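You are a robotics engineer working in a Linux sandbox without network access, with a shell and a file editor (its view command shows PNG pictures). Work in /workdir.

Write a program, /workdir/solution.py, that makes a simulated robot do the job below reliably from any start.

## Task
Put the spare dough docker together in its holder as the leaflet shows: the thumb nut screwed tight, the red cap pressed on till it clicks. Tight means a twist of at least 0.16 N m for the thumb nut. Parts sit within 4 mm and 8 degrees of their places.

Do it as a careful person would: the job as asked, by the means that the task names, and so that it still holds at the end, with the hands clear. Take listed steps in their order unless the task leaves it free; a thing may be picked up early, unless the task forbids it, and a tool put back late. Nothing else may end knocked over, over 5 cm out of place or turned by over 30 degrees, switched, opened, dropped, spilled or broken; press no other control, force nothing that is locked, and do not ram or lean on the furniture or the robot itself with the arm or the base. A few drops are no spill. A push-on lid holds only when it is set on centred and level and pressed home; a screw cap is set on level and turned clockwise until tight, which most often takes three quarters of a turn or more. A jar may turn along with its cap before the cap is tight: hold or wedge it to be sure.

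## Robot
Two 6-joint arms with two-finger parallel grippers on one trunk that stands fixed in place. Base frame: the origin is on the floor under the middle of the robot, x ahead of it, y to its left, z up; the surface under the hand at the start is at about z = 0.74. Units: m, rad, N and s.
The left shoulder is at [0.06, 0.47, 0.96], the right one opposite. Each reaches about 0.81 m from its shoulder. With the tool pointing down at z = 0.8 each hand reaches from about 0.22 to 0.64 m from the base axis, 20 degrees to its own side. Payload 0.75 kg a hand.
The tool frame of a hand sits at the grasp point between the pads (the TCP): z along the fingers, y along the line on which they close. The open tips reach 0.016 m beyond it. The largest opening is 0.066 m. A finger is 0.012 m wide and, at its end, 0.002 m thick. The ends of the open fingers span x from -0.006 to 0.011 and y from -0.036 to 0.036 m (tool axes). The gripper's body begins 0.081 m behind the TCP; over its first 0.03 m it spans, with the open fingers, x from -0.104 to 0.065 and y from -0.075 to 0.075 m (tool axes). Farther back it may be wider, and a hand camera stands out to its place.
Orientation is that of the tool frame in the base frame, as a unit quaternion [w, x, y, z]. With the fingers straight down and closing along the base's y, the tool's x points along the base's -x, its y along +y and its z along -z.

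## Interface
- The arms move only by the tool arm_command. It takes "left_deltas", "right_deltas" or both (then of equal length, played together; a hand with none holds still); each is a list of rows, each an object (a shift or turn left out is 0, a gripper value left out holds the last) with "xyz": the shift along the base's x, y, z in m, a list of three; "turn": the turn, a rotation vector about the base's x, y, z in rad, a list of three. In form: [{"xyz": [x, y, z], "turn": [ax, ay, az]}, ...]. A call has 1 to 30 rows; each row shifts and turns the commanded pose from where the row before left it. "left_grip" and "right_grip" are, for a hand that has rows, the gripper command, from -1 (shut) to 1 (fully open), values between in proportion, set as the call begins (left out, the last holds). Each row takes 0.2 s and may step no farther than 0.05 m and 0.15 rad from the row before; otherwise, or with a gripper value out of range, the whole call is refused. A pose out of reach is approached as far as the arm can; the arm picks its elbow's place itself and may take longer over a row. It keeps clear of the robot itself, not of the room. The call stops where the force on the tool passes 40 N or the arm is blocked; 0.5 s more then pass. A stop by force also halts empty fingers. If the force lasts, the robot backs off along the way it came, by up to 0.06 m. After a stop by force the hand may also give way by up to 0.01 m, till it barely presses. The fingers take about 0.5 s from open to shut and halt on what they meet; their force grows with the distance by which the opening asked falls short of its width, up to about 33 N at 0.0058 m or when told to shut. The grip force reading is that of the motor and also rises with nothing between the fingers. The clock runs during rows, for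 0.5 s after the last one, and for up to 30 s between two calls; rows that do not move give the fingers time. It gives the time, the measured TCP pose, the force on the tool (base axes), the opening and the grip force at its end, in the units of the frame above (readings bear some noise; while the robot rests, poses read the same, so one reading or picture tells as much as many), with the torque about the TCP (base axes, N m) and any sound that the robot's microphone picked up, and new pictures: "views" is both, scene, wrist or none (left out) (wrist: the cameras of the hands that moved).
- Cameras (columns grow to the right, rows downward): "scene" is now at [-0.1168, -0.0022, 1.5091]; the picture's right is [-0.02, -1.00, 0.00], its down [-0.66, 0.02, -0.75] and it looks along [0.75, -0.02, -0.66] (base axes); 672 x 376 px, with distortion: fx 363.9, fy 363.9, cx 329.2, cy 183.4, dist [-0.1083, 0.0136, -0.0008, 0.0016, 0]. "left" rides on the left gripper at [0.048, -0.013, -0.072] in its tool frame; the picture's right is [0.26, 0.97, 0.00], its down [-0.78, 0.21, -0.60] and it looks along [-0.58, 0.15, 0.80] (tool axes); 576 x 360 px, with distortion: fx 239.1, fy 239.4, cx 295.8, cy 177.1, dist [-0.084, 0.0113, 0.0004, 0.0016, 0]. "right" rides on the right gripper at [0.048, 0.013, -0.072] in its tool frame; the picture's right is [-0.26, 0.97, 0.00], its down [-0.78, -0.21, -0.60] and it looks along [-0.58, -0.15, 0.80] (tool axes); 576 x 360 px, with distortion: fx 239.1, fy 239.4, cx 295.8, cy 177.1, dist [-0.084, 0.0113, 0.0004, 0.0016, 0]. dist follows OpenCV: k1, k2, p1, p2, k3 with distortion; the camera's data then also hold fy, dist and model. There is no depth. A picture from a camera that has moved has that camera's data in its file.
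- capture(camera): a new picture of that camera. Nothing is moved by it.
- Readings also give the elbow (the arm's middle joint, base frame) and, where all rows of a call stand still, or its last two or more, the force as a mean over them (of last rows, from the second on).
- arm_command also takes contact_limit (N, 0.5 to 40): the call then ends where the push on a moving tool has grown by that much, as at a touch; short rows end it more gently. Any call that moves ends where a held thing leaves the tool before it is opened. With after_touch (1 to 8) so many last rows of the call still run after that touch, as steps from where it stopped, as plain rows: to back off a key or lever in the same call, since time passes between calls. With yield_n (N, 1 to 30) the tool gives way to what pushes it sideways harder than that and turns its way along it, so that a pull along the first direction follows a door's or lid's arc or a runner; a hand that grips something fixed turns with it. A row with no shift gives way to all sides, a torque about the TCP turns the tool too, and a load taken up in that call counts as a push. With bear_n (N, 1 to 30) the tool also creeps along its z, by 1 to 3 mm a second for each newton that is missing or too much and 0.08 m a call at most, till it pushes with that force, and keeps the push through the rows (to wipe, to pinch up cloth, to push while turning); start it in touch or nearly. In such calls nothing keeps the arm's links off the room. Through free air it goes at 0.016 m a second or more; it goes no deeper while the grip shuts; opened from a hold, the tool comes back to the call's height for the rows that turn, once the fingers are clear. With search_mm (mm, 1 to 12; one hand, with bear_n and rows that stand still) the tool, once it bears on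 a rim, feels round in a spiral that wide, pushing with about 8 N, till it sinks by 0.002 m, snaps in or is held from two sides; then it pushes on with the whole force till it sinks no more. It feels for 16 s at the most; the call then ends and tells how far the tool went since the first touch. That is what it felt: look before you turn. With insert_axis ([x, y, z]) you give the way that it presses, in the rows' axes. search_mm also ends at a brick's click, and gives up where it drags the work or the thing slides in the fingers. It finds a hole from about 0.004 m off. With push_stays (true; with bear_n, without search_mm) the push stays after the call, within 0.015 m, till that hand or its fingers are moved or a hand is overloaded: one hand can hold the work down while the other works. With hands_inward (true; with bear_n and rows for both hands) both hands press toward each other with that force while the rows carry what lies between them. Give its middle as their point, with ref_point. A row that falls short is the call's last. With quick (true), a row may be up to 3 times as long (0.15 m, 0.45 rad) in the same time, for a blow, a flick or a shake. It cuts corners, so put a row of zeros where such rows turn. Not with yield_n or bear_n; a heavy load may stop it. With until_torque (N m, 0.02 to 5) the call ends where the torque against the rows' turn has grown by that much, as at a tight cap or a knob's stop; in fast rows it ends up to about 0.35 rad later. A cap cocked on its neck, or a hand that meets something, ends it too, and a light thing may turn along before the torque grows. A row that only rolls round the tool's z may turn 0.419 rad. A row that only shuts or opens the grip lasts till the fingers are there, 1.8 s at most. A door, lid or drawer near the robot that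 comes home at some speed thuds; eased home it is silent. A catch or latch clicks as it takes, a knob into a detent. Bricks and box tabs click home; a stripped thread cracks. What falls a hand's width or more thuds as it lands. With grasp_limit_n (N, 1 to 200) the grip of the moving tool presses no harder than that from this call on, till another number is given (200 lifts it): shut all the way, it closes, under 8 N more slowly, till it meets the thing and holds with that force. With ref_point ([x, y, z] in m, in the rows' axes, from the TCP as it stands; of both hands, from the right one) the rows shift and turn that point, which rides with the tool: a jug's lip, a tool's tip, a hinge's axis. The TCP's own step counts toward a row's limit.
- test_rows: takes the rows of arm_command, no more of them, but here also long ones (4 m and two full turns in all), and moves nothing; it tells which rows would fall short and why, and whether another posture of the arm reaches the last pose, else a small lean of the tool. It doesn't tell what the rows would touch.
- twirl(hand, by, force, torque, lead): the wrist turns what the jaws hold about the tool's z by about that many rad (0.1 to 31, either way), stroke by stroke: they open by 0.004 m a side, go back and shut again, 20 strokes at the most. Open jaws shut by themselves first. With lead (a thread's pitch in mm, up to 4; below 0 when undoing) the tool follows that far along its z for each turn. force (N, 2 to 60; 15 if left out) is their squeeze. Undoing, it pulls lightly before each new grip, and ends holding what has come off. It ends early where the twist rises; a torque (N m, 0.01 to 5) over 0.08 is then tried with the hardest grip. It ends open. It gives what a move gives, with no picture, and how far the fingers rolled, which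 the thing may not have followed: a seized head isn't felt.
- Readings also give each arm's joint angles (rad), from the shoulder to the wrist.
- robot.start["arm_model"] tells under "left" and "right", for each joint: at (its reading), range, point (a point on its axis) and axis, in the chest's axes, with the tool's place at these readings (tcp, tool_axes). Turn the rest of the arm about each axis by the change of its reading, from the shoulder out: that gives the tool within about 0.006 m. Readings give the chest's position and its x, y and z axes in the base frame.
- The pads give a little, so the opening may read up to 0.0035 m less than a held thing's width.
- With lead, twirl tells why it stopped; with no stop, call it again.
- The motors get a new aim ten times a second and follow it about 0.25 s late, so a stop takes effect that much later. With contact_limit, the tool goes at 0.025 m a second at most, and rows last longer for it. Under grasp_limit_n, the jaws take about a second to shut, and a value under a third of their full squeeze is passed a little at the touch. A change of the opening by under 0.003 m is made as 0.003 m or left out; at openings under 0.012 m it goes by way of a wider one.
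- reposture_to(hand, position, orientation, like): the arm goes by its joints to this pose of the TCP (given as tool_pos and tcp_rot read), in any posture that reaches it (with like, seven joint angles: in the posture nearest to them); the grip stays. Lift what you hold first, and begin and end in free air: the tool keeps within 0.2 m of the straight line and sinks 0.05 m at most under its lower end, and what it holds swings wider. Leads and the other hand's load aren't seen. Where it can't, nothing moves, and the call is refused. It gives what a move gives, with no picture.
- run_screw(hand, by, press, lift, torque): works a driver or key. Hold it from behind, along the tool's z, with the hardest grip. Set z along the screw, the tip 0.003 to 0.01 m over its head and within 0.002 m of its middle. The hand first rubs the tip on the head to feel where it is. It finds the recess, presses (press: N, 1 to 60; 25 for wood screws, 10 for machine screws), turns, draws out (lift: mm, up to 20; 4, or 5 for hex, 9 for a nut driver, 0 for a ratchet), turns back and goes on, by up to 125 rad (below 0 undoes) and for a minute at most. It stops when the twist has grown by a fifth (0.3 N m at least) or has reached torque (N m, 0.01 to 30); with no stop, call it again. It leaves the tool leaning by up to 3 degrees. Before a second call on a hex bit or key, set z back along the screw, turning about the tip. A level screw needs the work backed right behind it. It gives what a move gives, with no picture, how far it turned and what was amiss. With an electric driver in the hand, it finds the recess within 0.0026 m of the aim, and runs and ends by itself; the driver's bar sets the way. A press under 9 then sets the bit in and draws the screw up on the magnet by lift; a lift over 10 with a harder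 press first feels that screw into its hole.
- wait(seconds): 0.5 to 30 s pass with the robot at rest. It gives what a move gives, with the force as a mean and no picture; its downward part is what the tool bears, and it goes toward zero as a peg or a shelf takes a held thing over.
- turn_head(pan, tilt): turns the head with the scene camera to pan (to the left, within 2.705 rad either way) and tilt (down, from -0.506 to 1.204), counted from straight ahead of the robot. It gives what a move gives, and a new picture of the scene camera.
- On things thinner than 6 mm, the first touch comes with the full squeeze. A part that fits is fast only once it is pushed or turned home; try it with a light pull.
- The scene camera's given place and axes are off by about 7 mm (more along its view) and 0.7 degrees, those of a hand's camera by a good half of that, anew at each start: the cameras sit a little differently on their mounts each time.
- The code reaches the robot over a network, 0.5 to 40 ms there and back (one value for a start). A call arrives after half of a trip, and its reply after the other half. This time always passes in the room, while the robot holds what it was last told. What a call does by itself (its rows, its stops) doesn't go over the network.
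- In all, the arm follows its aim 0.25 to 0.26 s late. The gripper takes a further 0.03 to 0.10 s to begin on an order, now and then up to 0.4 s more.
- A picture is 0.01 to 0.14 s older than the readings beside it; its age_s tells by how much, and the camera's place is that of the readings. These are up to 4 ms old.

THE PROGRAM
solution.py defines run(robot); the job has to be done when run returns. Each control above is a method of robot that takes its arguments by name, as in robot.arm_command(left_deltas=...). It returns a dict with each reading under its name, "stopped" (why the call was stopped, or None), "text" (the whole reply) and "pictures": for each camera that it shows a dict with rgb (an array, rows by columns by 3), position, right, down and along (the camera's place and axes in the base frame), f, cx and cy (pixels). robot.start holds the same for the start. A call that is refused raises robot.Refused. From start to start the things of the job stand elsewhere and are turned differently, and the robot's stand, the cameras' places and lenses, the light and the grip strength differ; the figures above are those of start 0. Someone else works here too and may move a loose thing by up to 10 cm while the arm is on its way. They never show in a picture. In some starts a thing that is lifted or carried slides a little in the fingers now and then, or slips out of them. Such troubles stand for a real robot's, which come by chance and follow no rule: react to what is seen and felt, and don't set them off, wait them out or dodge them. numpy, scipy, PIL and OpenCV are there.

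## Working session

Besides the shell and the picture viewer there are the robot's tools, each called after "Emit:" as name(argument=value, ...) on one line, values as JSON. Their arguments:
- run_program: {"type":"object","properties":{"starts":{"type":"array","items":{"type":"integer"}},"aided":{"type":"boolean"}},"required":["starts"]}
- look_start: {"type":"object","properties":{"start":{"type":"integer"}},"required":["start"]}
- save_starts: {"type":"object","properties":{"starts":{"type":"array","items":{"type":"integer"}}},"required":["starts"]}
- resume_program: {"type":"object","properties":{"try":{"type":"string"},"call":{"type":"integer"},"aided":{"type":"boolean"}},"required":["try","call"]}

Start 0 reads:
clock: 0.0
left_tool_pos: [0.3434, 0.0805, 1.0329]
left_tcp_rot: [-0.005, 0.002, 1.0, 0.007]
left_contact_force: [0.3, -0.6, 0.7]
left_ft_torque: [-0.02, 0.0, 0.02]
left_grip_width: 0.0659
left_grip_force: 0.0
left_joint angles: [0.942, 0.461, 0.0, 1.009, 0.0, 1.689, 0.937]
left_elbow: [0.1702, 0.3192, 1.2021]
right_tool_pos: [0.3171, -0.1557, 1.0346]
right_tcp_rot: [-0.004, -0.003, 1.0, -0.004]
right_contact_force: [1.0, -0.1, -0.6]
right_ft_torque: [-0.01, -0.01, 0.0]
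right_grip_width: 0.0659
right_grip_force: 0.0
right_joint angles: [0.885, 0.168, 0.0, 1.442, 0.002, 1.546, 0.88]
right_elbow: [0.1289, -0.3862, 1.246]
chest position: [-0.0, 0.0001, 0.96]
chest axes: [[1.0, 0.0, 0.0], [0.0, 1.0, 0.0], [0.0, 0.0, 1.0]]
head pan, tilt: [-0.024, 0.721]
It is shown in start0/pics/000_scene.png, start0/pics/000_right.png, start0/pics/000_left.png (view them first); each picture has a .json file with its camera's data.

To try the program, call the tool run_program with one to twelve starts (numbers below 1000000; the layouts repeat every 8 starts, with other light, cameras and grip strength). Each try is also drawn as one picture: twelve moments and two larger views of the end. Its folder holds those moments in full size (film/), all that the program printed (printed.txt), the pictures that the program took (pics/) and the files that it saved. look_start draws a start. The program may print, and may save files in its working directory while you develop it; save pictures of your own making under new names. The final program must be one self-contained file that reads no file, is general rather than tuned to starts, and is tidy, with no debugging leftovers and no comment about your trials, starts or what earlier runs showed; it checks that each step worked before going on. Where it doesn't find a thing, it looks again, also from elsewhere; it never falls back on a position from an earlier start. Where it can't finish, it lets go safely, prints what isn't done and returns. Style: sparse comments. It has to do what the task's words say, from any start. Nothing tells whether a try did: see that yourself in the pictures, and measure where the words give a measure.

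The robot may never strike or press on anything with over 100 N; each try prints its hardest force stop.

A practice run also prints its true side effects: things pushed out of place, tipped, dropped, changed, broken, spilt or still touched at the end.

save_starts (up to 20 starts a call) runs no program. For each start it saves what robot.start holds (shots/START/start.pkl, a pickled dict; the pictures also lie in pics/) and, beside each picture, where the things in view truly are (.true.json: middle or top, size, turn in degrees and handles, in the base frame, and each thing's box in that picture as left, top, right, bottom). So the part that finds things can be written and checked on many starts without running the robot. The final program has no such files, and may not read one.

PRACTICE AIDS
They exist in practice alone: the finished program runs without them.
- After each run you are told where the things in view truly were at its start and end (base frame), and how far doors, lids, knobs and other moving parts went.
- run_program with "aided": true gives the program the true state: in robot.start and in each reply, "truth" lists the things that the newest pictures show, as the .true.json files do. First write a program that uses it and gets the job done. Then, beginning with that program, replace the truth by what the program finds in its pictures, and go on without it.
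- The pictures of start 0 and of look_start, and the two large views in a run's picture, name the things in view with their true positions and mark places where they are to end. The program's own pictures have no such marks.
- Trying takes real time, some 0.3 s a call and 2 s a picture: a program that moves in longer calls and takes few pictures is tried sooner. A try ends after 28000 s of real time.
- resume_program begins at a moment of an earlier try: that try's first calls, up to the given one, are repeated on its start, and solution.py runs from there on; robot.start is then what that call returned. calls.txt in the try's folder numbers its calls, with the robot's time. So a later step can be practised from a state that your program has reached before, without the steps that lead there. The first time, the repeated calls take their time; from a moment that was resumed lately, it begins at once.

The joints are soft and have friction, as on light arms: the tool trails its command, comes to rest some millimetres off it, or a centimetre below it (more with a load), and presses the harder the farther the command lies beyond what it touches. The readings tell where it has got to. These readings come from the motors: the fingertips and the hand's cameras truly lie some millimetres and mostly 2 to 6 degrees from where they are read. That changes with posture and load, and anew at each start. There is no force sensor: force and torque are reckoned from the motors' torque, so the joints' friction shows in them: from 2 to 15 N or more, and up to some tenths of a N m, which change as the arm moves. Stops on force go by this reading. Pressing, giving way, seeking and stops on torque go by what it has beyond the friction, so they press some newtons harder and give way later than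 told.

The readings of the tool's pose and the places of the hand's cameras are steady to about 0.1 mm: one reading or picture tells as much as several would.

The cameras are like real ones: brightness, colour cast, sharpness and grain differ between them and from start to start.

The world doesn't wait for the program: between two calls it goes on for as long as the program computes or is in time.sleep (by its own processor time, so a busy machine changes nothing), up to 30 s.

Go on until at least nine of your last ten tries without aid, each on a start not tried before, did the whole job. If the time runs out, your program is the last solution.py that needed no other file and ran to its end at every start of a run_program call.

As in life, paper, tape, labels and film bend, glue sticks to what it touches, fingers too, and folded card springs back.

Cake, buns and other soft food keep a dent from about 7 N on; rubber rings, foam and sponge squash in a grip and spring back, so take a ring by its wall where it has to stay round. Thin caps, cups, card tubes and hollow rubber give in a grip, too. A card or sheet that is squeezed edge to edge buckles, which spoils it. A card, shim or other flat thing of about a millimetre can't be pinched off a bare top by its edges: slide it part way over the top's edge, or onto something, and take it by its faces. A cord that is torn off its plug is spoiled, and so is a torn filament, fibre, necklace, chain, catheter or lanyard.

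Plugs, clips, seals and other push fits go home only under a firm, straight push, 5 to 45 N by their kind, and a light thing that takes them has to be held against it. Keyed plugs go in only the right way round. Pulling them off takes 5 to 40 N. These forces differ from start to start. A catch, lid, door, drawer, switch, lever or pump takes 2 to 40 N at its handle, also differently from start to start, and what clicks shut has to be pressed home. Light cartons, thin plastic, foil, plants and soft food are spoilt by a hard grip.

```bash
cd /workdir; ls -laR . | head -50; cat start0/pics/*.json; nproc; free -g
```

```text
.:
total 16
drwxr-xr-x  4 agent agent 4096 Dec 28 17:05 .
drwxr-xr-x 22 root  root  4096 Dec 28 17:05 ..
drwxr-xr-x  2 agent agent 4096 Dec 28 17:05 pics
drwxr-xr-x  3 agent agent 4096 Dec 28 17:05 start0

./pics:
total 8
drwxr-xr-x 2 agent agent 4096 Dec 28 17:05 .
drwxr-xr-x 4 agent agent 4096 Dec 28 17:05 ..

./start0:
total 12
drwxr-xr-x 3 agent agent 4096 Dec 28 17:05 .
drwxr-xr-x 4 agent agent 4096 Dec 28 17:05 ..
drwxr-xr-x 2 agent agent 4096 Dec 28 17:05 pics

./start0/pics:
total 924
drwxr-xr-x 2 agent agent   4096 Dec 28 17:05 .
drwxr-xr-x 3 agent agent   4096 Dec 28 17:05 ..
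-rw-r--r-- 1 agent agent    274 Jan  1  1970 000_left.json
-rw-r--r-- 1 agent agent 295236 Jan  1  1970 000_left.png
-rw-r--r-- 1 agent agent    275 Jan  1  1970 000_right.json
-rw-r--r-- 1 agent agent 237814 Jan  1  1970 000_right.png
-rw-r--r-- 1 agent agent    280 Jan  1  1970 000_scene.json
-rw-r--r-- 1 agent agent 384394 Jan  1  1970 000_scene.png
{"position": [0.2949, 0.0668, 1.1049], "right": [-0.2528, 0.9674, 0.017], "down": [0.7826, 0.1942, 0.5914], "along": [0.5688, 0.1628, -0.8062], "f": 239.1, "cx": 295.8, "cy": 177.1, "fy": 239.4, "dist": [-0.084, 0.0113, 0.0004, 0.0016, 0], "model": "radial", "age_s": 0.029}{"position": [0.269, -0.1418, 1.107], "right": [0.251, 0.9679, -0.0107], "down": [0.7821, -0.1962, 0.5914], "along": [0.5703, -0.1569, -0.8063], "f": 239.1, "cx": 295.8, "cy": 177.1, "fy": 239.4, "dist": [-0.084, 0.0113, 0.0004, 0.0016, 0], "model": "radial", "age_s": 0.023}{"position": [-0.1168, -0.0022, 1.5091], "right": [-0.0245, -0.9997, 0.0], "down": [-0.6595, 0.0162, -0.7515], "along": [0.7513, -0.0184, -0.6597], "f": 363.9, "cx": 329.2, "cy": 183.4, "fy": 363.9, "dist": [-0.1083, 0.0136, -0.0008, 0.0016, 0], "model": "radial", "age_s": 0.033}2
               total        used        free      shared  buff/cache   available
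Mem:               3           0           3           0           0           3
Swap:              0           0           0
```

View /workdir/start0/pics/000_scene.png

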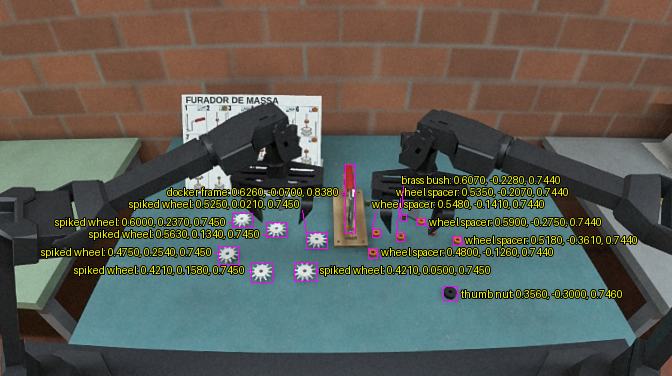

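View /workdir/start0/pics/000_right.png

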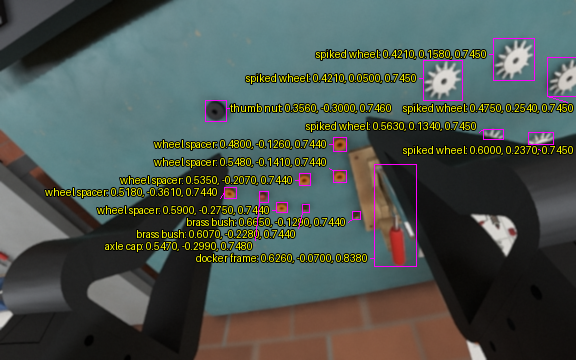

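View /workdir/start0/pics/000_left.png

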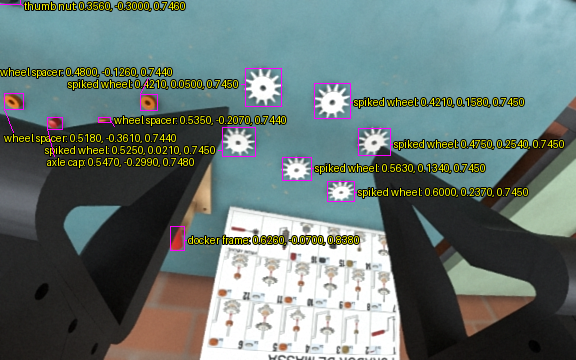

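Emit:
save_starts(starts=[0,1,2,3,4,5,6,7,8,9,10,11,12,13,14,15])

```text
shots/0: start.pkl, pics/000_scene.true.json, pics/000_right.true.json, pics/000_left.true.json
shots/1: start.pkl, pics/000_scene.true.json, pics/000_right.true.json, pics/000_left.true.json
shots/2: start.pkl, pics/000_scene.true.json, pics/000_right.true.json, pics/000_left.true.json
shots/3: start.pkl, pics/000_scene.true.json, pics/000_right.true.json, pics/000_left.true.json
shots/4: start.pkl, pics/000_scene.true.json, pics/000_right.true.json, pics/000_left.true.json
shots/5: start.pkl, pics/000_scene.true.json, pics/000_right.true.json, pics/000_left.true.json
shots/6: start.pkl, pics/000_scene.true.json, pics/000_right.true.json, pics/000_left.true.json
shots/7: start.pkl, pics/000_scene.true.json, pics/000_right.true.json, pics/000_left.true.json
shots/8: start.pkl, pics/000_scene.true.json, pics/000_right.true.json, pics/000_left.true.json
shots/9: start.pkl, pics/000_scene.true.json, pics/000_right.true.json, pics/000_left.true.json
shots/10: start.pkl, pics/000_scene.true.json, pics/000_right.true.json, pics/000_left.true.json
shots/11: start.pkl, pics/000_scene.true.json, pics/000_right.true.json, pics/000_left.true.json
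shots/12: start.pkl, pics/000_scene.true.json, pics/000_right.true.json, pics/000_left.true.json
shots/13: start.pkl, pics/000_scene.true.json, pics/000_right.true.json, pics/000_left.true.json
shots/14: start.pkl, pics/000_scene.true.json, pics/000_right.true.json, pics/000_left.true.json
shots/15: start.pkl, pics/000_scene.true.json, pics/000_right.true.json, pics/000_left.true.json
```

```bash
cd /workdir; ls shots/0 shots/0/pics; cat shots/0/pics/000_scene.true.json; echo; cat shots/0/pics/000_right.true.json; python3 -c "
import pickle
d=pickle.load(open('shots/0/start.pkl','rb'))
for k,v in d.items():
    if k=='pictures':
        for c,p in v.items(): print(c,{a:(b if a!='rgb' else b.shape) for a,b in p.items()})
    else: print(k,v)
"; python3 -c "import cv2,scipy,numpy;print(cv2.__version__,scipy.__version__,numpy.__version__)"; pip list 2>/dev/null
```

```text
shots/0:
pics
start.pkl

shots/0/pics:
000_left.json
000_left.png
000_left.true.json
000_right.json
000_right.png
000_right.true.json
000_scene.json
000_scene.png
000_scene.true.json
{"time_s": 0.0, "things": [{"name": "brass bush", "centre": [0.665, -0.129, 0.744], "size": [0.016, 0.016, 0.009], "yaw": -69.0, "tilt": 0, "foot_top_z": [0.74, 0.749]}, {"name": "spiked wheel", "centre": [0.421, 0.05, 0.745], "size": [0.056, 0.056, 0.01], "yaw": -72.0, "tilt": 0, "foot_top_z": [0.74, 0.75], "box": [294, 262, 316, 281]}, {"name": "wheel spacer", "centre": [0.48, -0.126, 0.744], "size": [0.022, 0.022, 0.009], "yaw": -65.0, "tilt": 0, "foot_top_z": [0.74, 0.749], "box": [368, 248, 377, 258]}, {"name": "spiked wheel", "centre": [0.421, 0.158, 0.745], "size": [0.056, 0.056, 0.01], "yaw": -59.0, "tilt": 0, "foot_top_z": [0.74, 0.75], "box": [251, 263, 272, 282]}, {"name": "wheel spacer", "centre": [0.548, -0.141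, 0.744], "size": [0.022, 0.022, 0.009], "yaw": -106.0, "tilt": 0, "foot_top_z": [0.74, 0.749], "box": [372, 229, 380, 237]}, {"name": "spiked wheel", "centre": [0.475, 0.254, 0.745], "size": [0.056, 0.056, 0.01], "yaw": -92.0, "tilt": 0, "foot_top_z": [0.74, 0.75], "box": [218, 246, 238, 264]}, {"name": "wheel spacer", "centre": [0.518, -0.361, 0.744], "size": [0.022, 0.022, 0.009], "yaw": -82.0, "tilt": 0, "foot_top_z": [0.74, 0.749], "box": [453, 236, 461, 245]}, {"name": "spiked wheel", "centre": [0.525, 0.021, 0.745], "size": [0.056, 0.056, 0.01], "yaw": -48.0, "tilt": 0, "foot_top_z": [0.74, 0.75], "box": [306, 232, 327, 248]}, {"name": "wheel spacer", "centre": [0.535, -0.207, 0.744], "size": [0.022, 0.022, 0.009], "yaw": -79.0, "tilt": 0, "foot_top_z": [0.74, 0.749], "box": [396, 233, 404, 241]}, {"name": "spiked wheel", "centre": [0.563, 0.134, 0.745], "size": [0.056, 0.056, 0.01], "yaw": -75.0, "tilt": 0, "foot_top_z": [0.74, 0.75], "box": [266, 222, 286, 237]}, {"name": "wheel spacer", "centre": [0.59, -0.275, 0.744], "size": [0.022, 0.022, 0.009], "yaw": -83.0, "tilt": 0, "foot_top_z": [0.74, 0.749], "box": [417, 218, 425, 225]}, {"name": "spiked wheel", "centre": [0.6, 0.237, 0.745], "size": [0.056, 0.056, 0.01], "yaw": -36.0, "tilt": 0, "foot_top_z": [0.74, 0.75], "box": [232, 213, 252, 227]}, {"name": "brass bush", "centre": [0.607, -0.228, 0.744], "size": [0.016, 0.016, 0.009], "yaw": -76.0, "tilt": 0, "foot_top_z": [0.74, 0.749], "box": [401, 214, 406, 221]}, {"name": "thumb nut", "centre": [0.356, -0.3, 0.746], "size": [0.03, 0.03, 0.012], "yaw": -129.0, "tilt": 0, "foot_top_z": [0.74, 0.752], "box": [443, 286, 457, 300]}, {"name": "axle cap", "centre": [0.547, -0.299, 0.748], "size": [0.016, 0.016, 0.016], "yaw": -114.0, "tilt": 0, "foot_top_z": [0.74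, 0.756]}, {"name": "docker frame", "centre": [0.626, -0.07, 0.838], "size": [0.024, 0.199, 0.172], "yaw": -90.0, "tilt": 0, "foot_top_z": [0.752, 0.924], "box": [345, 164, 355, 233]}]}
{"time_s": 0.0, "things": [{"name": "brass bush", "centre": [0.665, -0.129, 0.744], "size": [0.016, 0.016, 0.009], "yaw": -69.0, "tilt": 0, "foot_top_z": [0.74, 0.749], "box": [352, 211, 360, 219]}, {"name": "spiked wheel", "centre": [0.421, 0.05, 0.745], "size": [0.056, 0.056, 0.01], "yaw": -72.0, "tilt": 0, "foot_top_z": [0.74, 0.75], "box": [423, 60, 462, 100]}, {"name": "wheel spacer", "centre": [0.48, -0.126, 0.744], "size": [0.022, 0.022, 0.009], "yaw": -65.0, "tilt": 0, "foot_top_z": [0.74, 0.749], "box": [333, 137, 346, 151]}, {"name": "spiked wheel", "centre": [0.421, 0.158, 0.745], "size": [0.056, 0.056, 0.01], "yaw": -59.0, "tilt": 0, "foot_top_z": [0.74, 0.75], "box": [493, 38, 534, 80]}, {"name": "wheel spacer", "centre": [0.548, -0.141, 0.744], "size": [0.022, 0.022, 0.009], "yaw": -106.0, "tilt": 0, "foot_top_z": [0.74, 0.749], "box": [333, 170, 346, 182]}, {"name": "spiked wheel", "centre": [0.475, 0.254, 0.745], "size": [0.056, 0.056, 0.01], "yaw": -92.0, "tilt": 0, "foot_top_z": [0.74, 0.75], "box": [547, 57, 587, 96]}, {"name": "wheel spacer", "centre": [0.518, -0.361, 0.744], "size": [0.022, 0.022, 0.009], "yaw": -82.0, "tilt": 0, "foot_top_z": [0.74, 0.749], "box": [224, 187, 236, 198]}, {"name": "spiked wheel", "centre": [0.525, 0.021, 0.745], "size": [0.056, 0.056, 0.01], "yaw": -48.0, "tilt": 0, "foot_top_z": [0.74, 0.75]}, {"name": "wheel spacer", "centre": [0.535, -0.207, 0.744], "size": [0.022, 0.022, 0.009], "yaw": -79.0, "tilt": 0, "foot_top_z": [0.74, 0.749], "box": [299, 173, 310, 185]}, {"name": "spiked wheel", "centre": [0.563, 0.134, 0.745], "size": [0.056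, 0.056, 0.01], "yaw": -75.0, "tilt": 0, "foot_top_z": [0.74, 0.75], "box": [483, 129, 503, 139]}, {"name": "wheel spacer", "centre": [0.59, -0.275, 0.744], "size": [0.022, 0.022, 0.009], "yaw": -83.0, "tilt": 0, "foot_top_z": [0.74, 0.749], "box": [276, 202, 287, 212]}, {"name": "spiked wheel", "centre": [0.6, 0.237, 0.745], "size": [0.056, 0.056, 0.01], "yaw": -36.0, "tilt": 0, "foot_top_z": [0.74, 0.75], "box": [528, 132, 553, 144]}, {"name": "brass bush", "centre": [0.607, -0.228, 0.744], "size": [0.016, 0.016, 0.009], "yaw": -76.0, "tilt": 0, "foot_top_z": [0.74, 0.749], "box": [302, 204, 309, 212]}, {"name": "thumb nut", "centre": [0.356, -0.3, 0.746], "size": [0.03, 0.03, 0.012], "yaw": -129.0, "tilt": 0, "foot_top_z": [0.74, 0.752], "box": [205, 100, 226, 121]}, {"name": "axle cap", "centre": [0.547, -0.299, 0.748], "size": [0.016, 0.016, 0.016], "yaw": -114.0, "tilt": 0, "foot_top_z": [0.74, 0.756], "box": [259, 191, 268, 202]}, {"name": "docker frame", "centre": [0.626, -0.07, 0.838], "size": [0.024, 0.199, 0.172], "yaw": -90.0, "tilt": 0, "foot_top_z": [0.752, 0.924], "box": [374, 164, 416, 266]}]}stopped None
text clock: 0.0
left_tool_pos: [0.3434, 0.0805, 1.0329]
left_tcp_rot: [-0.005, 0.002, 1.0, 0.007]
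left_contact_force: [0.3, -0.6, 0.7]
left_ft_torque: [-0.02, 0.0, 0.02]
left_grip_width: 0.0659
left_grip_force: 0.0
left_joint angles: [0.942, 0.461, 0.0, 1.009, 0.0, 1.689, 0.937]
left_elbow: [0.1702, 0.3192, 1.2021]
right_tool_pos: [0.3171, -0.1557, 1.0346]
right_tcp_rot: [-0.004, -0.003, 1.0, -0.004]
right_contact_force: [1.0, -0.1, -0.6]
right_ft_torque: [-0.01, -0.01, 0.0]
right_grip_width: 0.0659
right_grip_force: 0.0
right_joint angles: [0.885, 0.168, 0.0, 1.442, 0.002, 1.546, 0.88]
right_elbow: [0.1289, -0.3862, 1.246]
chest position: [-0.0, 0.0001, 0.96]
chest axes: [[1.0, 0.0, 0.0], [0.0, 1.0, 0.0], [0.0, 0.0, 1.0]]
head pan, tilt: [-0.024, 0.721]
clock 0.0
left_tool_pos [0.3434, 0.0805, 1.0329]
left_tcp_rot [-0.005, 0.002, 1.0, 0.007]
left_contact_force [0.3, -0.6, 0.7]
left_ft_torque [-0.02, 0.0, 0.02]
left_grip_width 0.0659
left_grip_force 0.0
left_joint angles [0.942, 0.461, 0.0, 1.009, 0.0, 1.689, 0.937]
left_elbow [0.1702, 0.3192, 1.2021]
right_tool_pos [0.3171, -0.1557, 1.0346]
right_tcp_rot [-0.004, -0.003, 1.0, -0.004]
right_contact_force [1.0, -0.1, -0.6]
right_ft_torque [-0.01, -0.01, 0.0]
right_grip_width 0.0659
right_grip_force 0.0
right_joint angles [0.885, 0.168, 0.0, 1.442, 0.002, 1.546, 0.88]
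right_elbow [0.1289, -0.3862, 1.246]
chest position [-0.0, 0.0001, 0.96]
chest axes [[1.0, 0.0, 0.0], [0.0, 1.0, 0.0], [0.0, 0.0, 1.0]]
head pan, tilt [-0.024, 0.721]
scene {'position': array([-0.1168, -0.0022,  1.5091]), 'right': array([-0.0245, -0.9997,  0.    ]), 'down': array([-0.6595,  0.0162, -0.7515]), 'along': array([ 0.7513, -0.0184, -0.6597]), 'f': 363.9, 'cx': 329.2, 'cy': 183.4, 'fy': 363.9, 'dist': array([-0.1083,  0.0136, -0.0008,  0.0016,  0.    ]), 'model': 'radial', 'age_s': 0.033, 'rgb': (376, 672, 3)}
right {'position': array([ 0.269 , -0.1418,  1.107 ]), 'right': array([ 0.251 ,  0.9679, -0.0107]), 'down': array([ 0.7821, -0.1962,  0.5914]), 'along': array([ 0.5703, -0.1569, -0.8063]), 'f': 239.1, 'cx': 295.8, 'cy': 177.1, 'fy': 239.4, 'dist': array([-0.084 ,  0.0113,  0.0004,  0.0016,  0.    ]), 'model': 'radial', 'age_s': 0.023, 'rgb': (360, 576, 3)}
left {'position': array([0.2949, 0.0668, 1.1049]), 'right': array([-0.2528,  0.9674,  0.017 ]), 'down': array([0.7826, 0.1942, 0.5914]), 'along': array([ 0.5688,  0.1628, -0.8062]), 'f': 239.1, 'cx': 295.8, 'cy': 177.1, 'fy': 239.4, 'dist': array([-0.084 ,  0.0113,  0.0004,  0.0016,  0.    ]), 'model': 'radial', 'age_s': 0.029, 'rgb': (360, 576, 3)}
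arm_model {'left': {'at': [0.94213, 0.46112, 0.0, 1.00828, 0.0, 1.68983, 0.93759], 'range': [[-3.05433, 3.05433], [-1.81514, 1.22173], [0.0, 0.0], [0.03491, 3.10669], [-3.05433, 3.05433], [-1.8326, 2.19911], [-3.05433, 3.05433]], 'point': [[0.06, 0.47, -0.048], [0.06, 0.47, 0.0], [0.06, 0.47, 0.0], [0.1699, 0.3189, 0.2422], [0.2869, 0.158, 0.2624], [0.3454, 0.0775, 0.2726], [0.3443, 0.079, 0.1678]], 'axis': [[0.0, 0.0, -1.0], [0.8088, 0.5881, 0.0], [0.0, 0.0, 0.0], [0.8088, 0.5881, 0.0], [-0.5851, 0.8046, -0.1013], [0.8088, 0.5881, -0.0001], [0.0104, -0.0142, 0.9998]], 'slides': [False, False, False, False, False, False, False], 'tcp': [0.3434, 0.0804, 0.0728], 'tool_axes': [[-0.9999, 0.0037, 0.0097], [0.0038, 0.9999, 0.0142], [-0.0096, 0.0142, -0.9999]]}, 'right': {'at': [0.88471, 0.16825, 0.0, 1.44112, 0.00157, 1.54549, 0.8793], 'range': [[-3.05433, 3.05433], [-1.81514, 1.22173], [0.0, 0.0], [0.03491, 3.10669], [-3.05433, 3.05433], [-1.8326, 2.19911], [-3.05433, 3.05433]], 'point': [[0.06, -0.47, -0.048], [0.06, -0.47, 0.0], [0.06, -0.47, 0.0], [0.129, -0.3857, 0.2858], [0.2556, -0.2311, 0.2781], [0.319, -0.1538, 0.2742], [0.3179, -0.1547, 0.1695]], 'axis': [[0.0, 0.0, 1.0], [-0.7737, 0.6336, 0.0], [0.0, 0.0, 0.0], [-0.7737, 0.6336, 0.0], [0.6331, 0.7731, -0.0386], [-0.7737, 0.6336, 0.0015], [-0.0096, -0.0093, -0.9999]], 'slides': [False, False, False, False, False, False, False], 'tcp': [0.3171, -0.1556, 0.0745], 'tool_axes': [[-1.0, -0.0045, 0.0089], [-0.0046, 0.9999, -0.0093], [-0.0088, -0.0093, -0.9999]]}}
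4.12.0 1.16.1 2.3.5
```

```bash
cd /workdir; python3 -c "
from PIL import Image
ims=[Image.open(f'shots/{i}/pics/000_scene.png') for i in range(8)]
W,H=ims[0].size
m=Image.new('RGB',(W*2,H*4))
for i,im in enumerate(ims): m.paste(im,((i%2)*W,(i//2)*H))
m.save('/tmp/m.png')
"
```

```text
(no output)
```

View /tmp/m.png

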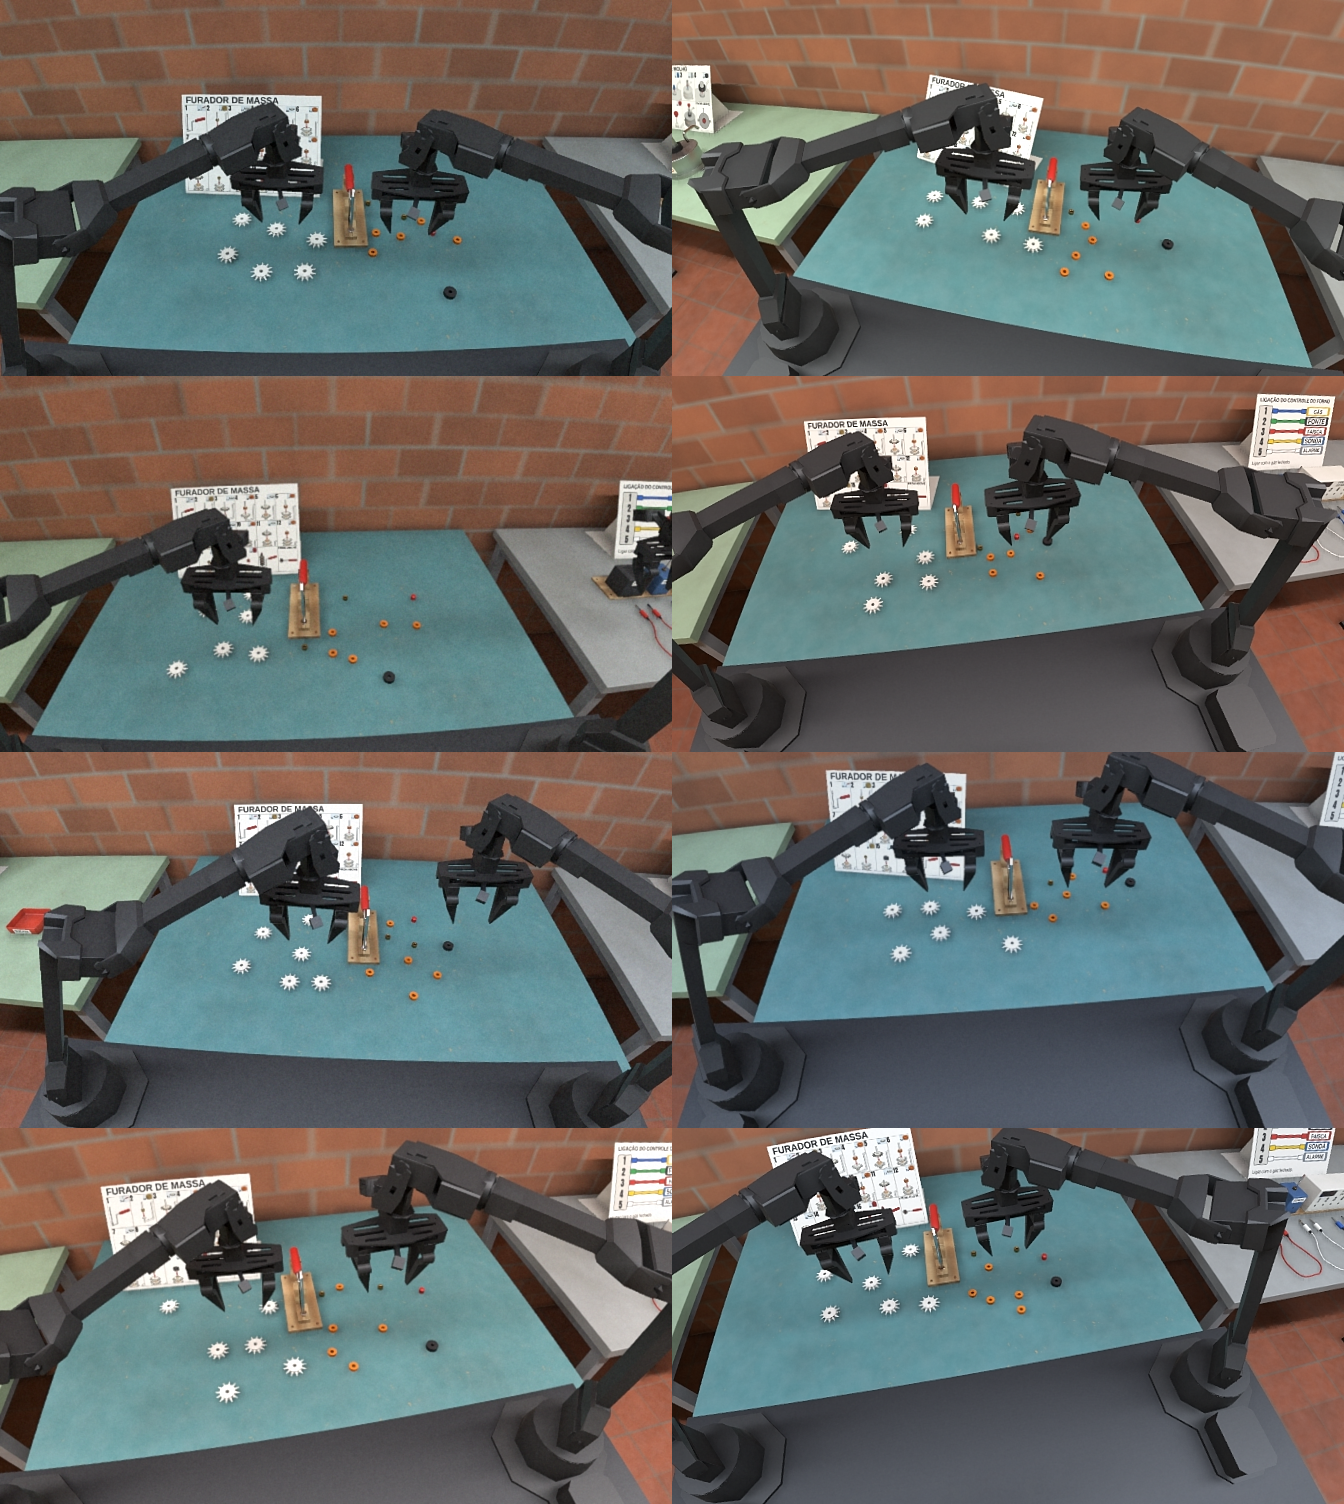

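```bash
cd /workdir; python3 -c "
import json,pickle
for s in range(16):
    d=pickle.load(open(f'shots/{s}/start.pkl','rb'))
    print('START',s,d['left_tool_pos'],d['right_tool_pos'],d['head pan, tilt'],d['pictures']['scene']['position'],d['pictures']['scene']['f'],d['pictures']['left']['f'], d['chest position'], d['arm_model']['left']['point'][0])
    T={}
    for c in ['scene','left','right']:
        for t in json.load(open(f'shots/{s}/pics/000_{c}.true.json'))['things']:
            T[(t['name'],tuple(t['centre']))]=t
    by={}
    for (n,c),t in T.items(): by.setdefault(n,[]).append(t)
    for n,l in sorted(by.items()):
        print('   ',n,len(l),l[0]['size'],[tuple(t['centre'][:2]) for t in l], l[0]['yaw'] if n=='docker frame' else '', l[0]['foot_top_z'], [k for k in l[0] if k not in ('name','centre','size','yaw','tilt','foot_top_z','box')] or '')
" | head -120
```

```text
START 0 [0.3434, 0.0805, 1.0329] [0.3171, -0.1557, 1.0346] [-0.024, 0.721] [-0.1168 -0.0022  1.5091] 363.9 239.1 [-0.0, 0.0001, 0.96] [0.06, 0.47, -0.048]
    axle cap 1 [0.016, 0.016, 0.016] [(0.547, -0.299)]  [0.74, 0.756] 
    brass bush 2 [0.016, 0.016, 0.009] [(0.665, -0.129), (0.607, -0.228)]  [0.74, 0.749] 
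    docker frame 1 [0.024, 0.199, 0.172] [(0.626, -0.07)] -90.0 [0.752, 0.924] 
    spiked wheel 6 [0.056, 0.056, 0.01] [(0.421, 0.05), (0.421, 0.158), (0.475, 0.254), (0.525, 0.021), (0.563, 0.134), (0.6, 0.237)]  [0.74, 0.75] 
    thumb nut 1 [0.03, 0.03, 0.012] [(0.356, -0.3)]  [0.74, 0.752] 
    wheel spacer 5 [0.022, 0.022, 0.009] [(0.48, -0.126), (0.548, -0.141), (0.518, -0.361), (0.535, -0.207), (0.59, -0.275)]  [0.74, 0.749] 
START 1 [0.261, 0.1237, 1.0827] [0.3347, -0.1074, 1.033] [0.202, 0.761] [-0.1204  0.0177  1.5055] 334.1 239.1 [-0.0, -0.0001, 0.9599] [0.06, 0.47, -0.048]
    axle cap 1 [0.016, 0.016, 0.016] [(0.6, -0.242)]  [0.74, 0.756] 
    brass bush 2 [0.016, 0.016, 0.009] [(0.647, -0.11), (0.597, -0.043)]  [0.74, 0.749] 
    docker frame 1 [0.024, 0.199, 0.172] [(0.625, 0.03)] -90.0 [0.752, 0.924] 
    spiked wheel 6 [0.056, 0.056, 0.01] [(0.453, 0.054), (0.463, 0.176), (0.478, 0.386), (0.58, 0.123), (0.586, 0.241), (0.583, 0.391)]  [0.74, 0.75] 
    thumb nut 1 [0.03, 0.03, 0.012] [(0.522, -0.32)]  [0.74, 0.752] 
    wheel spacer 5 [0.022, 0.022, 0.009] [(0.438, -0.064), (0.381, -0.038), (0.391, -0.153), (0.5, -0.108), (0.55, -0.087)]  [0.74, 0.749] 
START 2 [0.3218, 0.1455, 1.0337] [0.3345, -0.7082, 1.0682] [-0.056, 0.684] [-0.1152 -0.005   1.5124] 344.5 239.1 [0.0, 0.0002, 0.96] [0.06, 0.47, -0.0481]
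    axle cap 1 [0.016, 0.016, 0.016] [(0.644, -0.313)]  [0.74, 0.756] 
    brass bush 1 [0.016, 0.016, 0.009] [(0.467, 0.029)]  [0.74, 0.749] 
    docker frame 1 [0.024, 0.199, 0.172] [(0.626, 0.03)] -90.0 [0.752, 0.924] 
    spiked wheel 6 [0.056, 0.056, 0.01] [(0.449, 0.152), (0.467, 0.251), (0.405, 0.363), (0.68, 0.198), (0.586, 0.199), (0.613, 0.326)]  [0.74, 0.75] 
    thumb nut 1 [0.03, 0.03, 0.012] [(0.362, -0.185)]  [0.74, 0.752] 
    wheel spacer 5 [0.022, 0.022, 0.009] [(0.54, -0.201), (0.423, -0.099), (0.529, -0.296), (0.515, -0.05), (0.444, -0.047)]  [0.74, 0.749] 
START 3 [0.3178, 0.1535, 1.0344] [0.2631, -0.1181, 1.07] [-0.133, 0.895] [-0.1268 -0.0107  1.4941] 323.9 239.1 [-0.0, -0.0001, 0.9599] [0.06, 0.47, -0.0481]
    axle cap 1 [0.016, 0.016, 0.016] [(0.557, -0.147)]  [0.74, 0.756] 
    brass bush 2 [0.016, 0.016, 0.009] [(0.527, -0.029), (0.663, -0.17)]  [0.74, 0.749] 
    docker frame 1 [0.024, 0.199, 0.172] [(0.626, 0.03)] -90.0 [0.752, 0.924] 
    spiked wheel 6 [0.056, 0.056, 0.01] [(0.419, 0.128), (0.446, 0.261), (0.361, 0.281), (0.512, 0.139), (0.638, 0.197), (0.589, 0.382)]  [0.74, 0.75] 
    thumb nut 1 [0.03, 0.03, 0.012] [(0.525, -0.24)]  [0.74, 0.752] 
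    wheel spacer 5 [0.022, 0.022, 0.009] [(0.583, -0.196), (0.49, -0.118), (0.397, -0.189), (0.485, -0.056), (0.426, -0.057)]  [0.74, 0.749] 
START 4 [0.2836, 0.0538, 1.0837] [0.3449, -0.2352, 1.085] [0.047, 0.806] [-0.1211  0.004   1.5015] 341.9 239.1 [0.0001, 0.0, 0.9601] [0.06, 0.47, -0.048]
    axle cap 1 [0.016, 0.016, 0.016] [(0.687, -0.236)]  [0.74, 0.756] 
    brass bush 2 [0.016, 0.016, 0.009] [(0.607, -0.146), (0.578, -0.223)]  [0.74, 0.749] 
    docker frame 1 [0.024, 0.199, 0.172] [(0.626, -0.07)] -90.0 [0.752, 0.924] 
    spiked wheel 6 [0.056, 0.056, 0.01] [(0.428, 0.047), (0.426, 0.132), (0.473, 0.275), (0.671, 0.095), (0.527, 0.11), (0.607, 0.237)]  [0.74, 0.75] 
    thumb nut 1 [0.03, 0.03, 0.012] [(0.577, -0.325)]  [0.74, 0.752] 
    wheel spacer 5 [0.022, 0.022, 0.009] [(0.468, -0.086), (0.467, -0.274), (0.395, -0.199), (0.517, -0.198), (0.666, -0.158)]  [0.74, 0.749] 
START 5 [0.3453, 0.0723, 1.033] [0.3039, -0.1807, 1.0696] [-0.072, 0.913] [-0.1275 -0.0058  1.4925] 351.9 239.1 [0.0, -0.0, 0.9598] [0.06, 0.47, -0.0481]
    axle cap 1 [0.016, 0.016, 0.016] [(0.656, -0.377)]  [0.74, 0.756] 
    brass bush 2 [0.016, 0.016, 0.009] [(0.615, -0.198), (0.695, -0.258)]  [0.74, 0.749] 
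    docker frame 1 [0.024, 0.199, 0.172] [(0.626, -0.07)] -90.0 [0.752, 0.924] 
    spiked wheel 6 [0.056, 0.056, 0.01] [(0.4, -0.062), (0.451, 0.125), (0.393, 0.227), (0.518, 0.027), (0.545, 0.157), (0.543, 0.265)]  [0.74, 0.75] 
    thumb nut 1 [0.03, 0.03, 0.012] [(0.599, -0.441)]  [0.74, 0.752] 
    wheel spacer 5 [0.022, 0.022, 0.009] [(0.527, -0.138), (0.478, -0.183), (0.513, -0.339), (0.637, -0.269), (0.563, -0.237)]  [0.74, 0.749] 
START 6 [0.3483, 0.0526, 1.032] [0.2965, -0.1926, 1.0907] [-0.18, 0.82] [-0.1231 -0.0152  1.5003] 372.1 239.1 [-0.0001, 0.0001, 0.9599] [0.06, 0.47, -0.0481]
    axle cap 1 [0.016, 0.016, 0.016] [(0.588, -0.421)]  [0.74, 0.756] 
    brass bush 2 [0.016, 0.016, 0.009] [(0.626, -0.134), (0.625, -0.307)]  [0.74, 0.749] 
    docker frame 1 [0.024, 0.199, 0.172] [(0.626, -0.07)] -90.0 [0.752, 0.924] 
    spiked wheel 6 [0.056, 0.056, 0.01] [(0.393, -0.028), (0.474, 0.062), (0.347, 0.133), (0.602, 0.019), (0.473, 0.157), (0.653, 0.299)]  [0.74, 0.75] 
    thumb nut 1 [0.03, 0.03, 0.012] [(0.391, -0.378)]  [0.74, 0.752] 
    wheel spacer 5 [0.022, 0.022, 0.009] [(0.418, -0.125), (0.367, -0.168), (0.471, -0.271), (0.645, -0.189), (0.494, -0.141)]  [0.74, 0.749] 
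START 7 [0.3211, 0.1473, 1.0334] [0.3332, -0.1157, 1.0336] [-0.182, 0.956] [-0.1313 -0.0138  1.4892] 347.3 239.1 [-0.0001, -0.0, 0.9601] [0.06, 0.47, -0.048]
    axle cap 1 [0.016, 0.016, 0.016] [(0.545, -0.27)]  [0.74, 0.756] 
    brass bush 2 [0.016, 0.016, 0.009] [(0.599, -0.068), (0.592, -0.197)]  [0.74, 0.749] 
    docker frame 1 [0.024, 0.199, 0.172] [(0.626, 0.03)] -90.0 [0.752, 0.924] 
    spiked wheel 6 [0.056, 0.056, 0.01] [(0.44, 0.075), (0.452, 0.182), (0.459, 0.345), (0.651, 0.118), (0.544, 0.233), (0.606, 0.373)]  [0.74, 0.75] 
    thumb nut 1 [0.03, 0.03, 0.012] [(0.448, -0.279)]  [0.74, 0.752] 
    wheel spacer 5 [0.022, 0.022, 0.009] [(0.453, -0.044), (0.423, -0.166), (0.374, -0.162), (0.537, -0.103), (0.42, -0.088)]  [0.74, 0.749] 
START 8 [0.3397, 0.0942, 1.0328] [0.3597, -0.2128, 1.0616] [0.188, 0.894] [-0.1274  0.0151  1.4942] 360.1 239.1 [0.0003, -0.0001, 0.96] [0.06, 0.47, -0.048]
    axle cap 1 [0.016, 0.016, 0.016] [(0.547, -0.299)]  [0.74, 0.756] 
    brass bush 2 [0.016, 0.016, 0.009] [(0.665, -0.129), (0.607, -0.228)]  [0.74, 0.749] 
    docker frame 1 [0.024, 0.199, 0.172] [(0.626, -0.07)] -90.0 [0.752, 0.924] 
    spiked wheel 6 [0.056, 0.056, 0.01] [(0.421, 0.05), (0.421, 0.158), (0.475, 0.254), (0.525, 0.021), (0.563, 0.134), (0.6, 0.237)]  [0.74, 0.75] 
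    thumb nut 1 [0.03, 0.03, 0.012] [(0.356, -0.3)]  [0.74, 0.752] 
    wheel spacer 5 [0.022, 0.022, 0.009] [(0.48, -0.126), (0.548, -0.141), (0.518, -0.361), (0.535, -0.207), (0.59, -0.275)]  [0.74, 0.749] 
START 9 [0.3223, 0.1434, 1.0337] [0.3253, -0.1349, 1.0336] [0.257, 0.698] [-0.1187  0.0231  1.5111] 331.5 239.1 [-0.0, 0.0001, 0.9601] [0.06, 0.47, -0.048]
    axle cap 1 [0.016, 0.016, 0.016] [(0.6, -0.242)]  [0.74, 0.756] 
    brass bush 2 [0.016, 0.016, 0.009] [(0.647, -0.11), (0.597, -0.043)]  [0.74, 0.749] 
    docker frame 1 [0.024, 0.199, 0.172] [(0.626, 0.03)] -90.0 [0.752, 0.924] 
    spiked wheel 6 [0.056, 0.056, 0.01] [(0.453, 0.054), (0.463, 0.176), (0.478, 0.386), (0.58, 0.123), (0.586, 0.241), (0.583, 0.391)]  [0.74, 0.75] 
    thumb nut 1 [0.03, 0.03, 0.012] [(0.522, -0.32)]  [0.74, 0.752] 
    wheel spacer 5 [0.022, 0.022, 0.009] [(0.438, -0.065), (0.381, -0.038), (0.391, -0.153), (0.5, -0.108), (0.55, -0.088)]  [0.74, 0.749] 
START 10 [0.3667, 0.1999, 1.0337] [0.3211, -0.1451, 1.0629] [-0.068, 0.848] [-0.1235 -0.0057  1.4979] 315.3 239.1 [0.0001, -0.0001, 0.96] [0.06, 0.47, -0.048]
    axle cap 1 [0.016, 0.016, 0.016] [(0.644, -0.313)]  [0.74, 0.756] 
    brass bush 2 [0.016, 0.016, 0.009] [(0.467, 0.029), (0.653, -0.098)]  [0.74, 0.749] 
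    docker frame 1 [0.024, 0.199, 0.172] [(0.626, 0.03)] -90.0 [0.752, 0.924] 
    spiked wheel 6 [0.056, 0.056, 0.01] [(0.449, 0.152), (0.467, 0.251), (0.405, 0.363), (0.68, 0.198), (0.586, 0.199), (0.613, 0.326)]  [0.74, 0.75] 
    thumb nut 1 [0.03, 0.03, 0.012] [(0.362, -0.185)]  [0.74, 0.752] 
    wheel spacer 5 [0.022, 0.022, 0.009] [(0.54, -0.201), (0.423, -0.099), (0.529, -0.296), (0.515, -0.05), (0.444, -0.047)]  [0.74, 0.749] 
START 11 [0.2665, 0.1105, 1.0966] [0.328, -0.1293, 1.0571] [0.37, 0.815] [-0.1273  0.0309  1.5007] 310.1 239.1 [-0.0, 0.0002, 0.96] [0.06, 0.47, -0.048]
    axle cap 1 [0.016, 0.016, 0.016] [(0.557, -0.147)]  [0.74, 0.756] 
    brass bush 2 [0.016, 0.016, 0.009] [(0.527, -0.029), (0.663, -0.17)]  [0.74, 0.749] 
    docker frame 1 [0.024, 0.199, 0.172] [(0.626, 0.03)] -90.0 [0.752, 0.924] 
    spiked wheel 6 [0.056, 0.056, 0.01] [(0.419, 0.128), (0.446, 0.261), (0.361, 0.281), (0.512, 0.139), (0.638, 0.197), (0.589, 0.382)]  [0.74, 0.75] 
    thumb nut 1 [0.03, 0.03, 0.012] [(0.525, -0.24)]  [0.74, 0.752] 
    wheel spacer 5 [0.022, 0.022, 0.009] [(0.583, -0.196), (0.49, -0.118), (0.397, -0.189), (0.485, -0.056), (0.426, -0.057)]  [0.74, 0.749] 
START 12 [0.2738, 0.0924, 1.077] [0.3003, -0.1854, 1.0811] [-0.201, 0.689] [-0.1172 -0.0184  1.5119] 325.7 239.1 [0.0001, -0.0001, 0.9601] [0.06, 0.47, -0.0481]
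    axle cap 1 [0.016, 0.016, 0.016] [(0.687, -0.236)]  [0.74, 0.756] 
    brass bush 2 [0.016, 0.016, 0.009] [(0.607, -0.146), (0.578, -0.223)]  [0.74, 0.749] 
    docker frame 1 [0.024, 0.199, 0.172] [(0.626, -0.07)] -90.0 [0.752, 0.924] 
    spiked wheel 6 [0.056, 0.056, 0.01] [(0.428, 0.047), (0.426, 0.132), (0.473, 0.275), (0.671, 0.095), (0.527, 0.11), (0.607, 0.237)]  [0.74, 0.75] 
    thumb nut 1 [0.03, 0.03, 0.012] [(0.577, -0.325)]  [0.74, 0.752] 
    wheel spacer 5 [0.022, 0.022, 0.009] [(0.468, -0.086), (0.467, -0.274), (0.395, -0.199), (0.517, -0.198), (0.666, -0.158)]  [0.74, 0.749] 
START 13 [0.3492, 0.0485, 1.0326] [0.3482, -0.2314, 1.0875] [-0.026, 0.714] [-0.1165 -0.0023  1.5096] 371.7 239.1 [-0.0001, 0.0001, 0.9601] [0.06, 0.47, -0.0481]
    axle cap 1 [0.016, 0.016, 0.016] [(0.656, -0.377)]  [0.74, 0.756] 
    brass bush 2 [0.016, 0.016, 0.009] [(0.615, -0.198), (0.695, -0.258)]  [0.74, 0.749] 
    docker frame 1 [0.024, 0.199, 0.172] [(0.626, -0.07)] -90.0 [0.752, 0.924] 
    spiked wheel 6 [0.056, 0.056, 0.01] [(0.4, -0.062), (0.451, 0.125), (0.393, 0.227), (0.518, 0.027), (0.545, 0.157), (0.543, 0.265)]  [0.74, 0.75] 
    thumb nut 1 [0.03, 0.03, 0.012] [(0.599, -0.441)]  [0.74, 0.752] 
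    wheel spacer 5 [0.022, 0.022, 0.009] [(0.527, -0.138), (0.478, -0.183), (0.513, -0.339), (0.637, -0.269), (0.563, -0.237)]  [0.74, 0.749] 
START 14 [0.2796, 0.0713, 1.0616] [0.3081, -0.1731, 1.0618] [-0.182, 0.756] [-0.1199 -0.016   1.5059] 363.8 239.1 [-0.0, 0.0001, 0.9598] [0.06, 0.47, -0.0481]
    axle cap 1 [0.016, 0.016, 0.016] [(0.588, -0.421)]  [0.74, 0.756] 
    brass bush 2 [0.016, 0.016, 0.009] [(0.626, -0.134), (0.625, -0.307)]  [0.74, 0.749] 
    docker frame 1 [0.024, 0.199, 0.172] [(0.626, -0.07)] -90.0 [0.752, 0.924] 
    spiked wheel 6 [0.056, 0.056, 0.01] [(0.393, -0.028), (0.474, 0.062), (0.347, 0.133), (0.602, 0.019), (0.473, 0.157), (0.653, 0.299)]  [0.74, 0.75] 
    thumb nut 1 [0.03, 0.03, 0.012] [(0.391, -0.378)]  [0.74, 0.752] 
    wheel spacer 5 [0.022, 0.022, 0.009] [(0.418, -0.125), (0.367, -0.168), (0.471, -0.271), (0.645, -0.189), (0.494, -0.141)]  [0.74, 0.749] 
START 15 [0.3144, 0.1616, 1.0335] [0.2745, -0.0881, 1.0757] [-0.063, 0.881] [-0.1254 -0.0051  1.4952] 355.5 239.1 [0.0, -0.0, 0.9599] [0.06, 0.47, -0.048]
    axle cap 1 [0.016, 0.016, 0.016] [(0.545, -0.27)]  [0.74, 0.756] 
    brass bush 2 [0.016, 0.016, 0.009] [(0.599, -0.068), (0.592, -0.197)]  [0.74, 0.749] 
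    docker frame 1 [0.024, 0.199, 0.172] [(0.626, 0.03)] -90.0 [0.752, 0.924] 
    spiked wheel 6 [0.056, 0.056, 0.01] [(0.44, 0.075), (0.452, 0.182), (0.459, 0.345), (0.651, 0.118), (0.544, 0.233), (0.606, 0.373)]  [0.74, 0.75] 
    thumb nut 1 [0.03, 0.03, 0.012] [(0.448, -0.279)]  [0.74, 0.752] 
    wheel spacer 5 [0.022, 0.022, 0.009] [(0.453, -0.044), (0.423, -0.166), (0.374, -0.162), (0.537, -0.103), (0.42, -0.088)]  [0.74, 0.749] 
```

Emit:
look_start(start=2)

```text
clock: 0.0
left_tool_pos: [0.3218, 0.1455, 1.0337]
left_tcp_rot: [-0.005, 0.001, 1.0, 0.006]
left_contact_force: [0.8, -0.3, 0.3]
left_ft_torque: [0.03, 0.02, 0.02]
left_grip_width: 0.066
left_grip_force: 0.0
left_joint angles: [0.892, 0.208, 0.0, 1.388, 0.0, 1.562, 0.888]
left_elbow: [0.1362, 0.3761, 1.2411]
right_tool_pos: [0.3345, -0.7082, 1.0682]
right_tcp_rot: [-0.011, 0.001, 1.0, 0.01]
right_contact_force: [-0.6, -0.2, -0.3]
right_ft_torque: [0.0, 0.01, 0.0]
right_grip_width: 0.066
right_grip_force: 0.0
right_joint angles: [-0.714, 0.033, 0.0, 1.504, 0.0, 1.634, -0.714]
right_elbow: [0.1119, -0.5149, 1.2579]
chest position: [0.0, 0.0002, 0.96]
chest axes: [[1.0, 0.0, 0.0], [0.0, 1.0, 0.0], [0.0, 0.0, 1.0]]
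head pan, tilt: [-0.056, 0.684]
pictures: runs/002_start2/pics/000_scene.png, runs/002_start2/pics/000_right.png, runs/002_start2/pics/000_left.png
```

```bash
cd /workdir; mkdir -p dev; cat > dev/geo.py <<'EOF'
import numpy as np, cv2, json
from scipy.spatial.transform import Rotation as Rot
def cam_R(c): return np.array([c['right'],c['down'],c['along']],float)
def K(c): return np.array([[c['f'],0,c['cx']],[0,c.get('fy',c['f']),c['cy']],[0,0,1.]])
def rays(c,uv):
    uv=np.asarray(uv,float).reshape(-1,1,2)
    n=cv2.undistortPointsIter(uv,K(c),np.array(c['dist'],float),None,None,(3,50,1e-9)).reshape(-1,2)
    d=np.c_[n,np.ones(len(n))]@cam_R(c)
    return d/np.linalg.norm(d,axis=1,keepdims=True)
def onz(c,uv,z):
    d=rays(c,uv); p=np.array(c['position'])
    return p+d*((z-p[2])/d[:,2])[:,None]
def proj(c,P):
    P=np.asarray(P,float).reshape(-1,3)
    q=(P-np.array(c['position']))@cam_R(c).T
    return cv2.projectPoints(q,np.zeros(3),np.zeros(3),K(c),np.array(c['dist'],float))[0].reshape(-1,2)
EOF
python3 -c "
import sys; sys.path.insert(0,'dev')
from geo import *
c=json.load(open('shots/0/pics/000_scene.json'))
print(onz(c,[[184,195],[323,193],[334,247],[368,247],[335,188],[365,188]],0.74))
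c=json.load(open('shots/2/pics/000_scene.json'))
print(onz(c,[[178,199],[299,197],[288,262],[321,262]],0.74))
from PIL import Image
Image.open('shots/2/pics/000_scene.png').crop((160,95,440,320)).resize((1400,1125),Image.BICUBIC).save('/tmp/m.png')
"
```

```text
[[ 0.71471761  0.43509045  0.74      ]
 [ 0.71430681 -0.00325818  0.74      ]
 [ 0.50047956 -0.03012768  0.74      ]
 [ 0.49803639 -0.12126663  0.74      ]
 [ 0.73662585 -0.04142322  0.74      ]
 [ 0.73427348 -0.1362086   0.74      ]]
[[ 0.77485442  0.46663927  0.74      ]
 [ 0.76397233  0.04892815  0.74      ]
 [ 0.49083778  0.07673234  0.74      ]
 [ 0.48626158 -0.01528911  0.74      ]]
```

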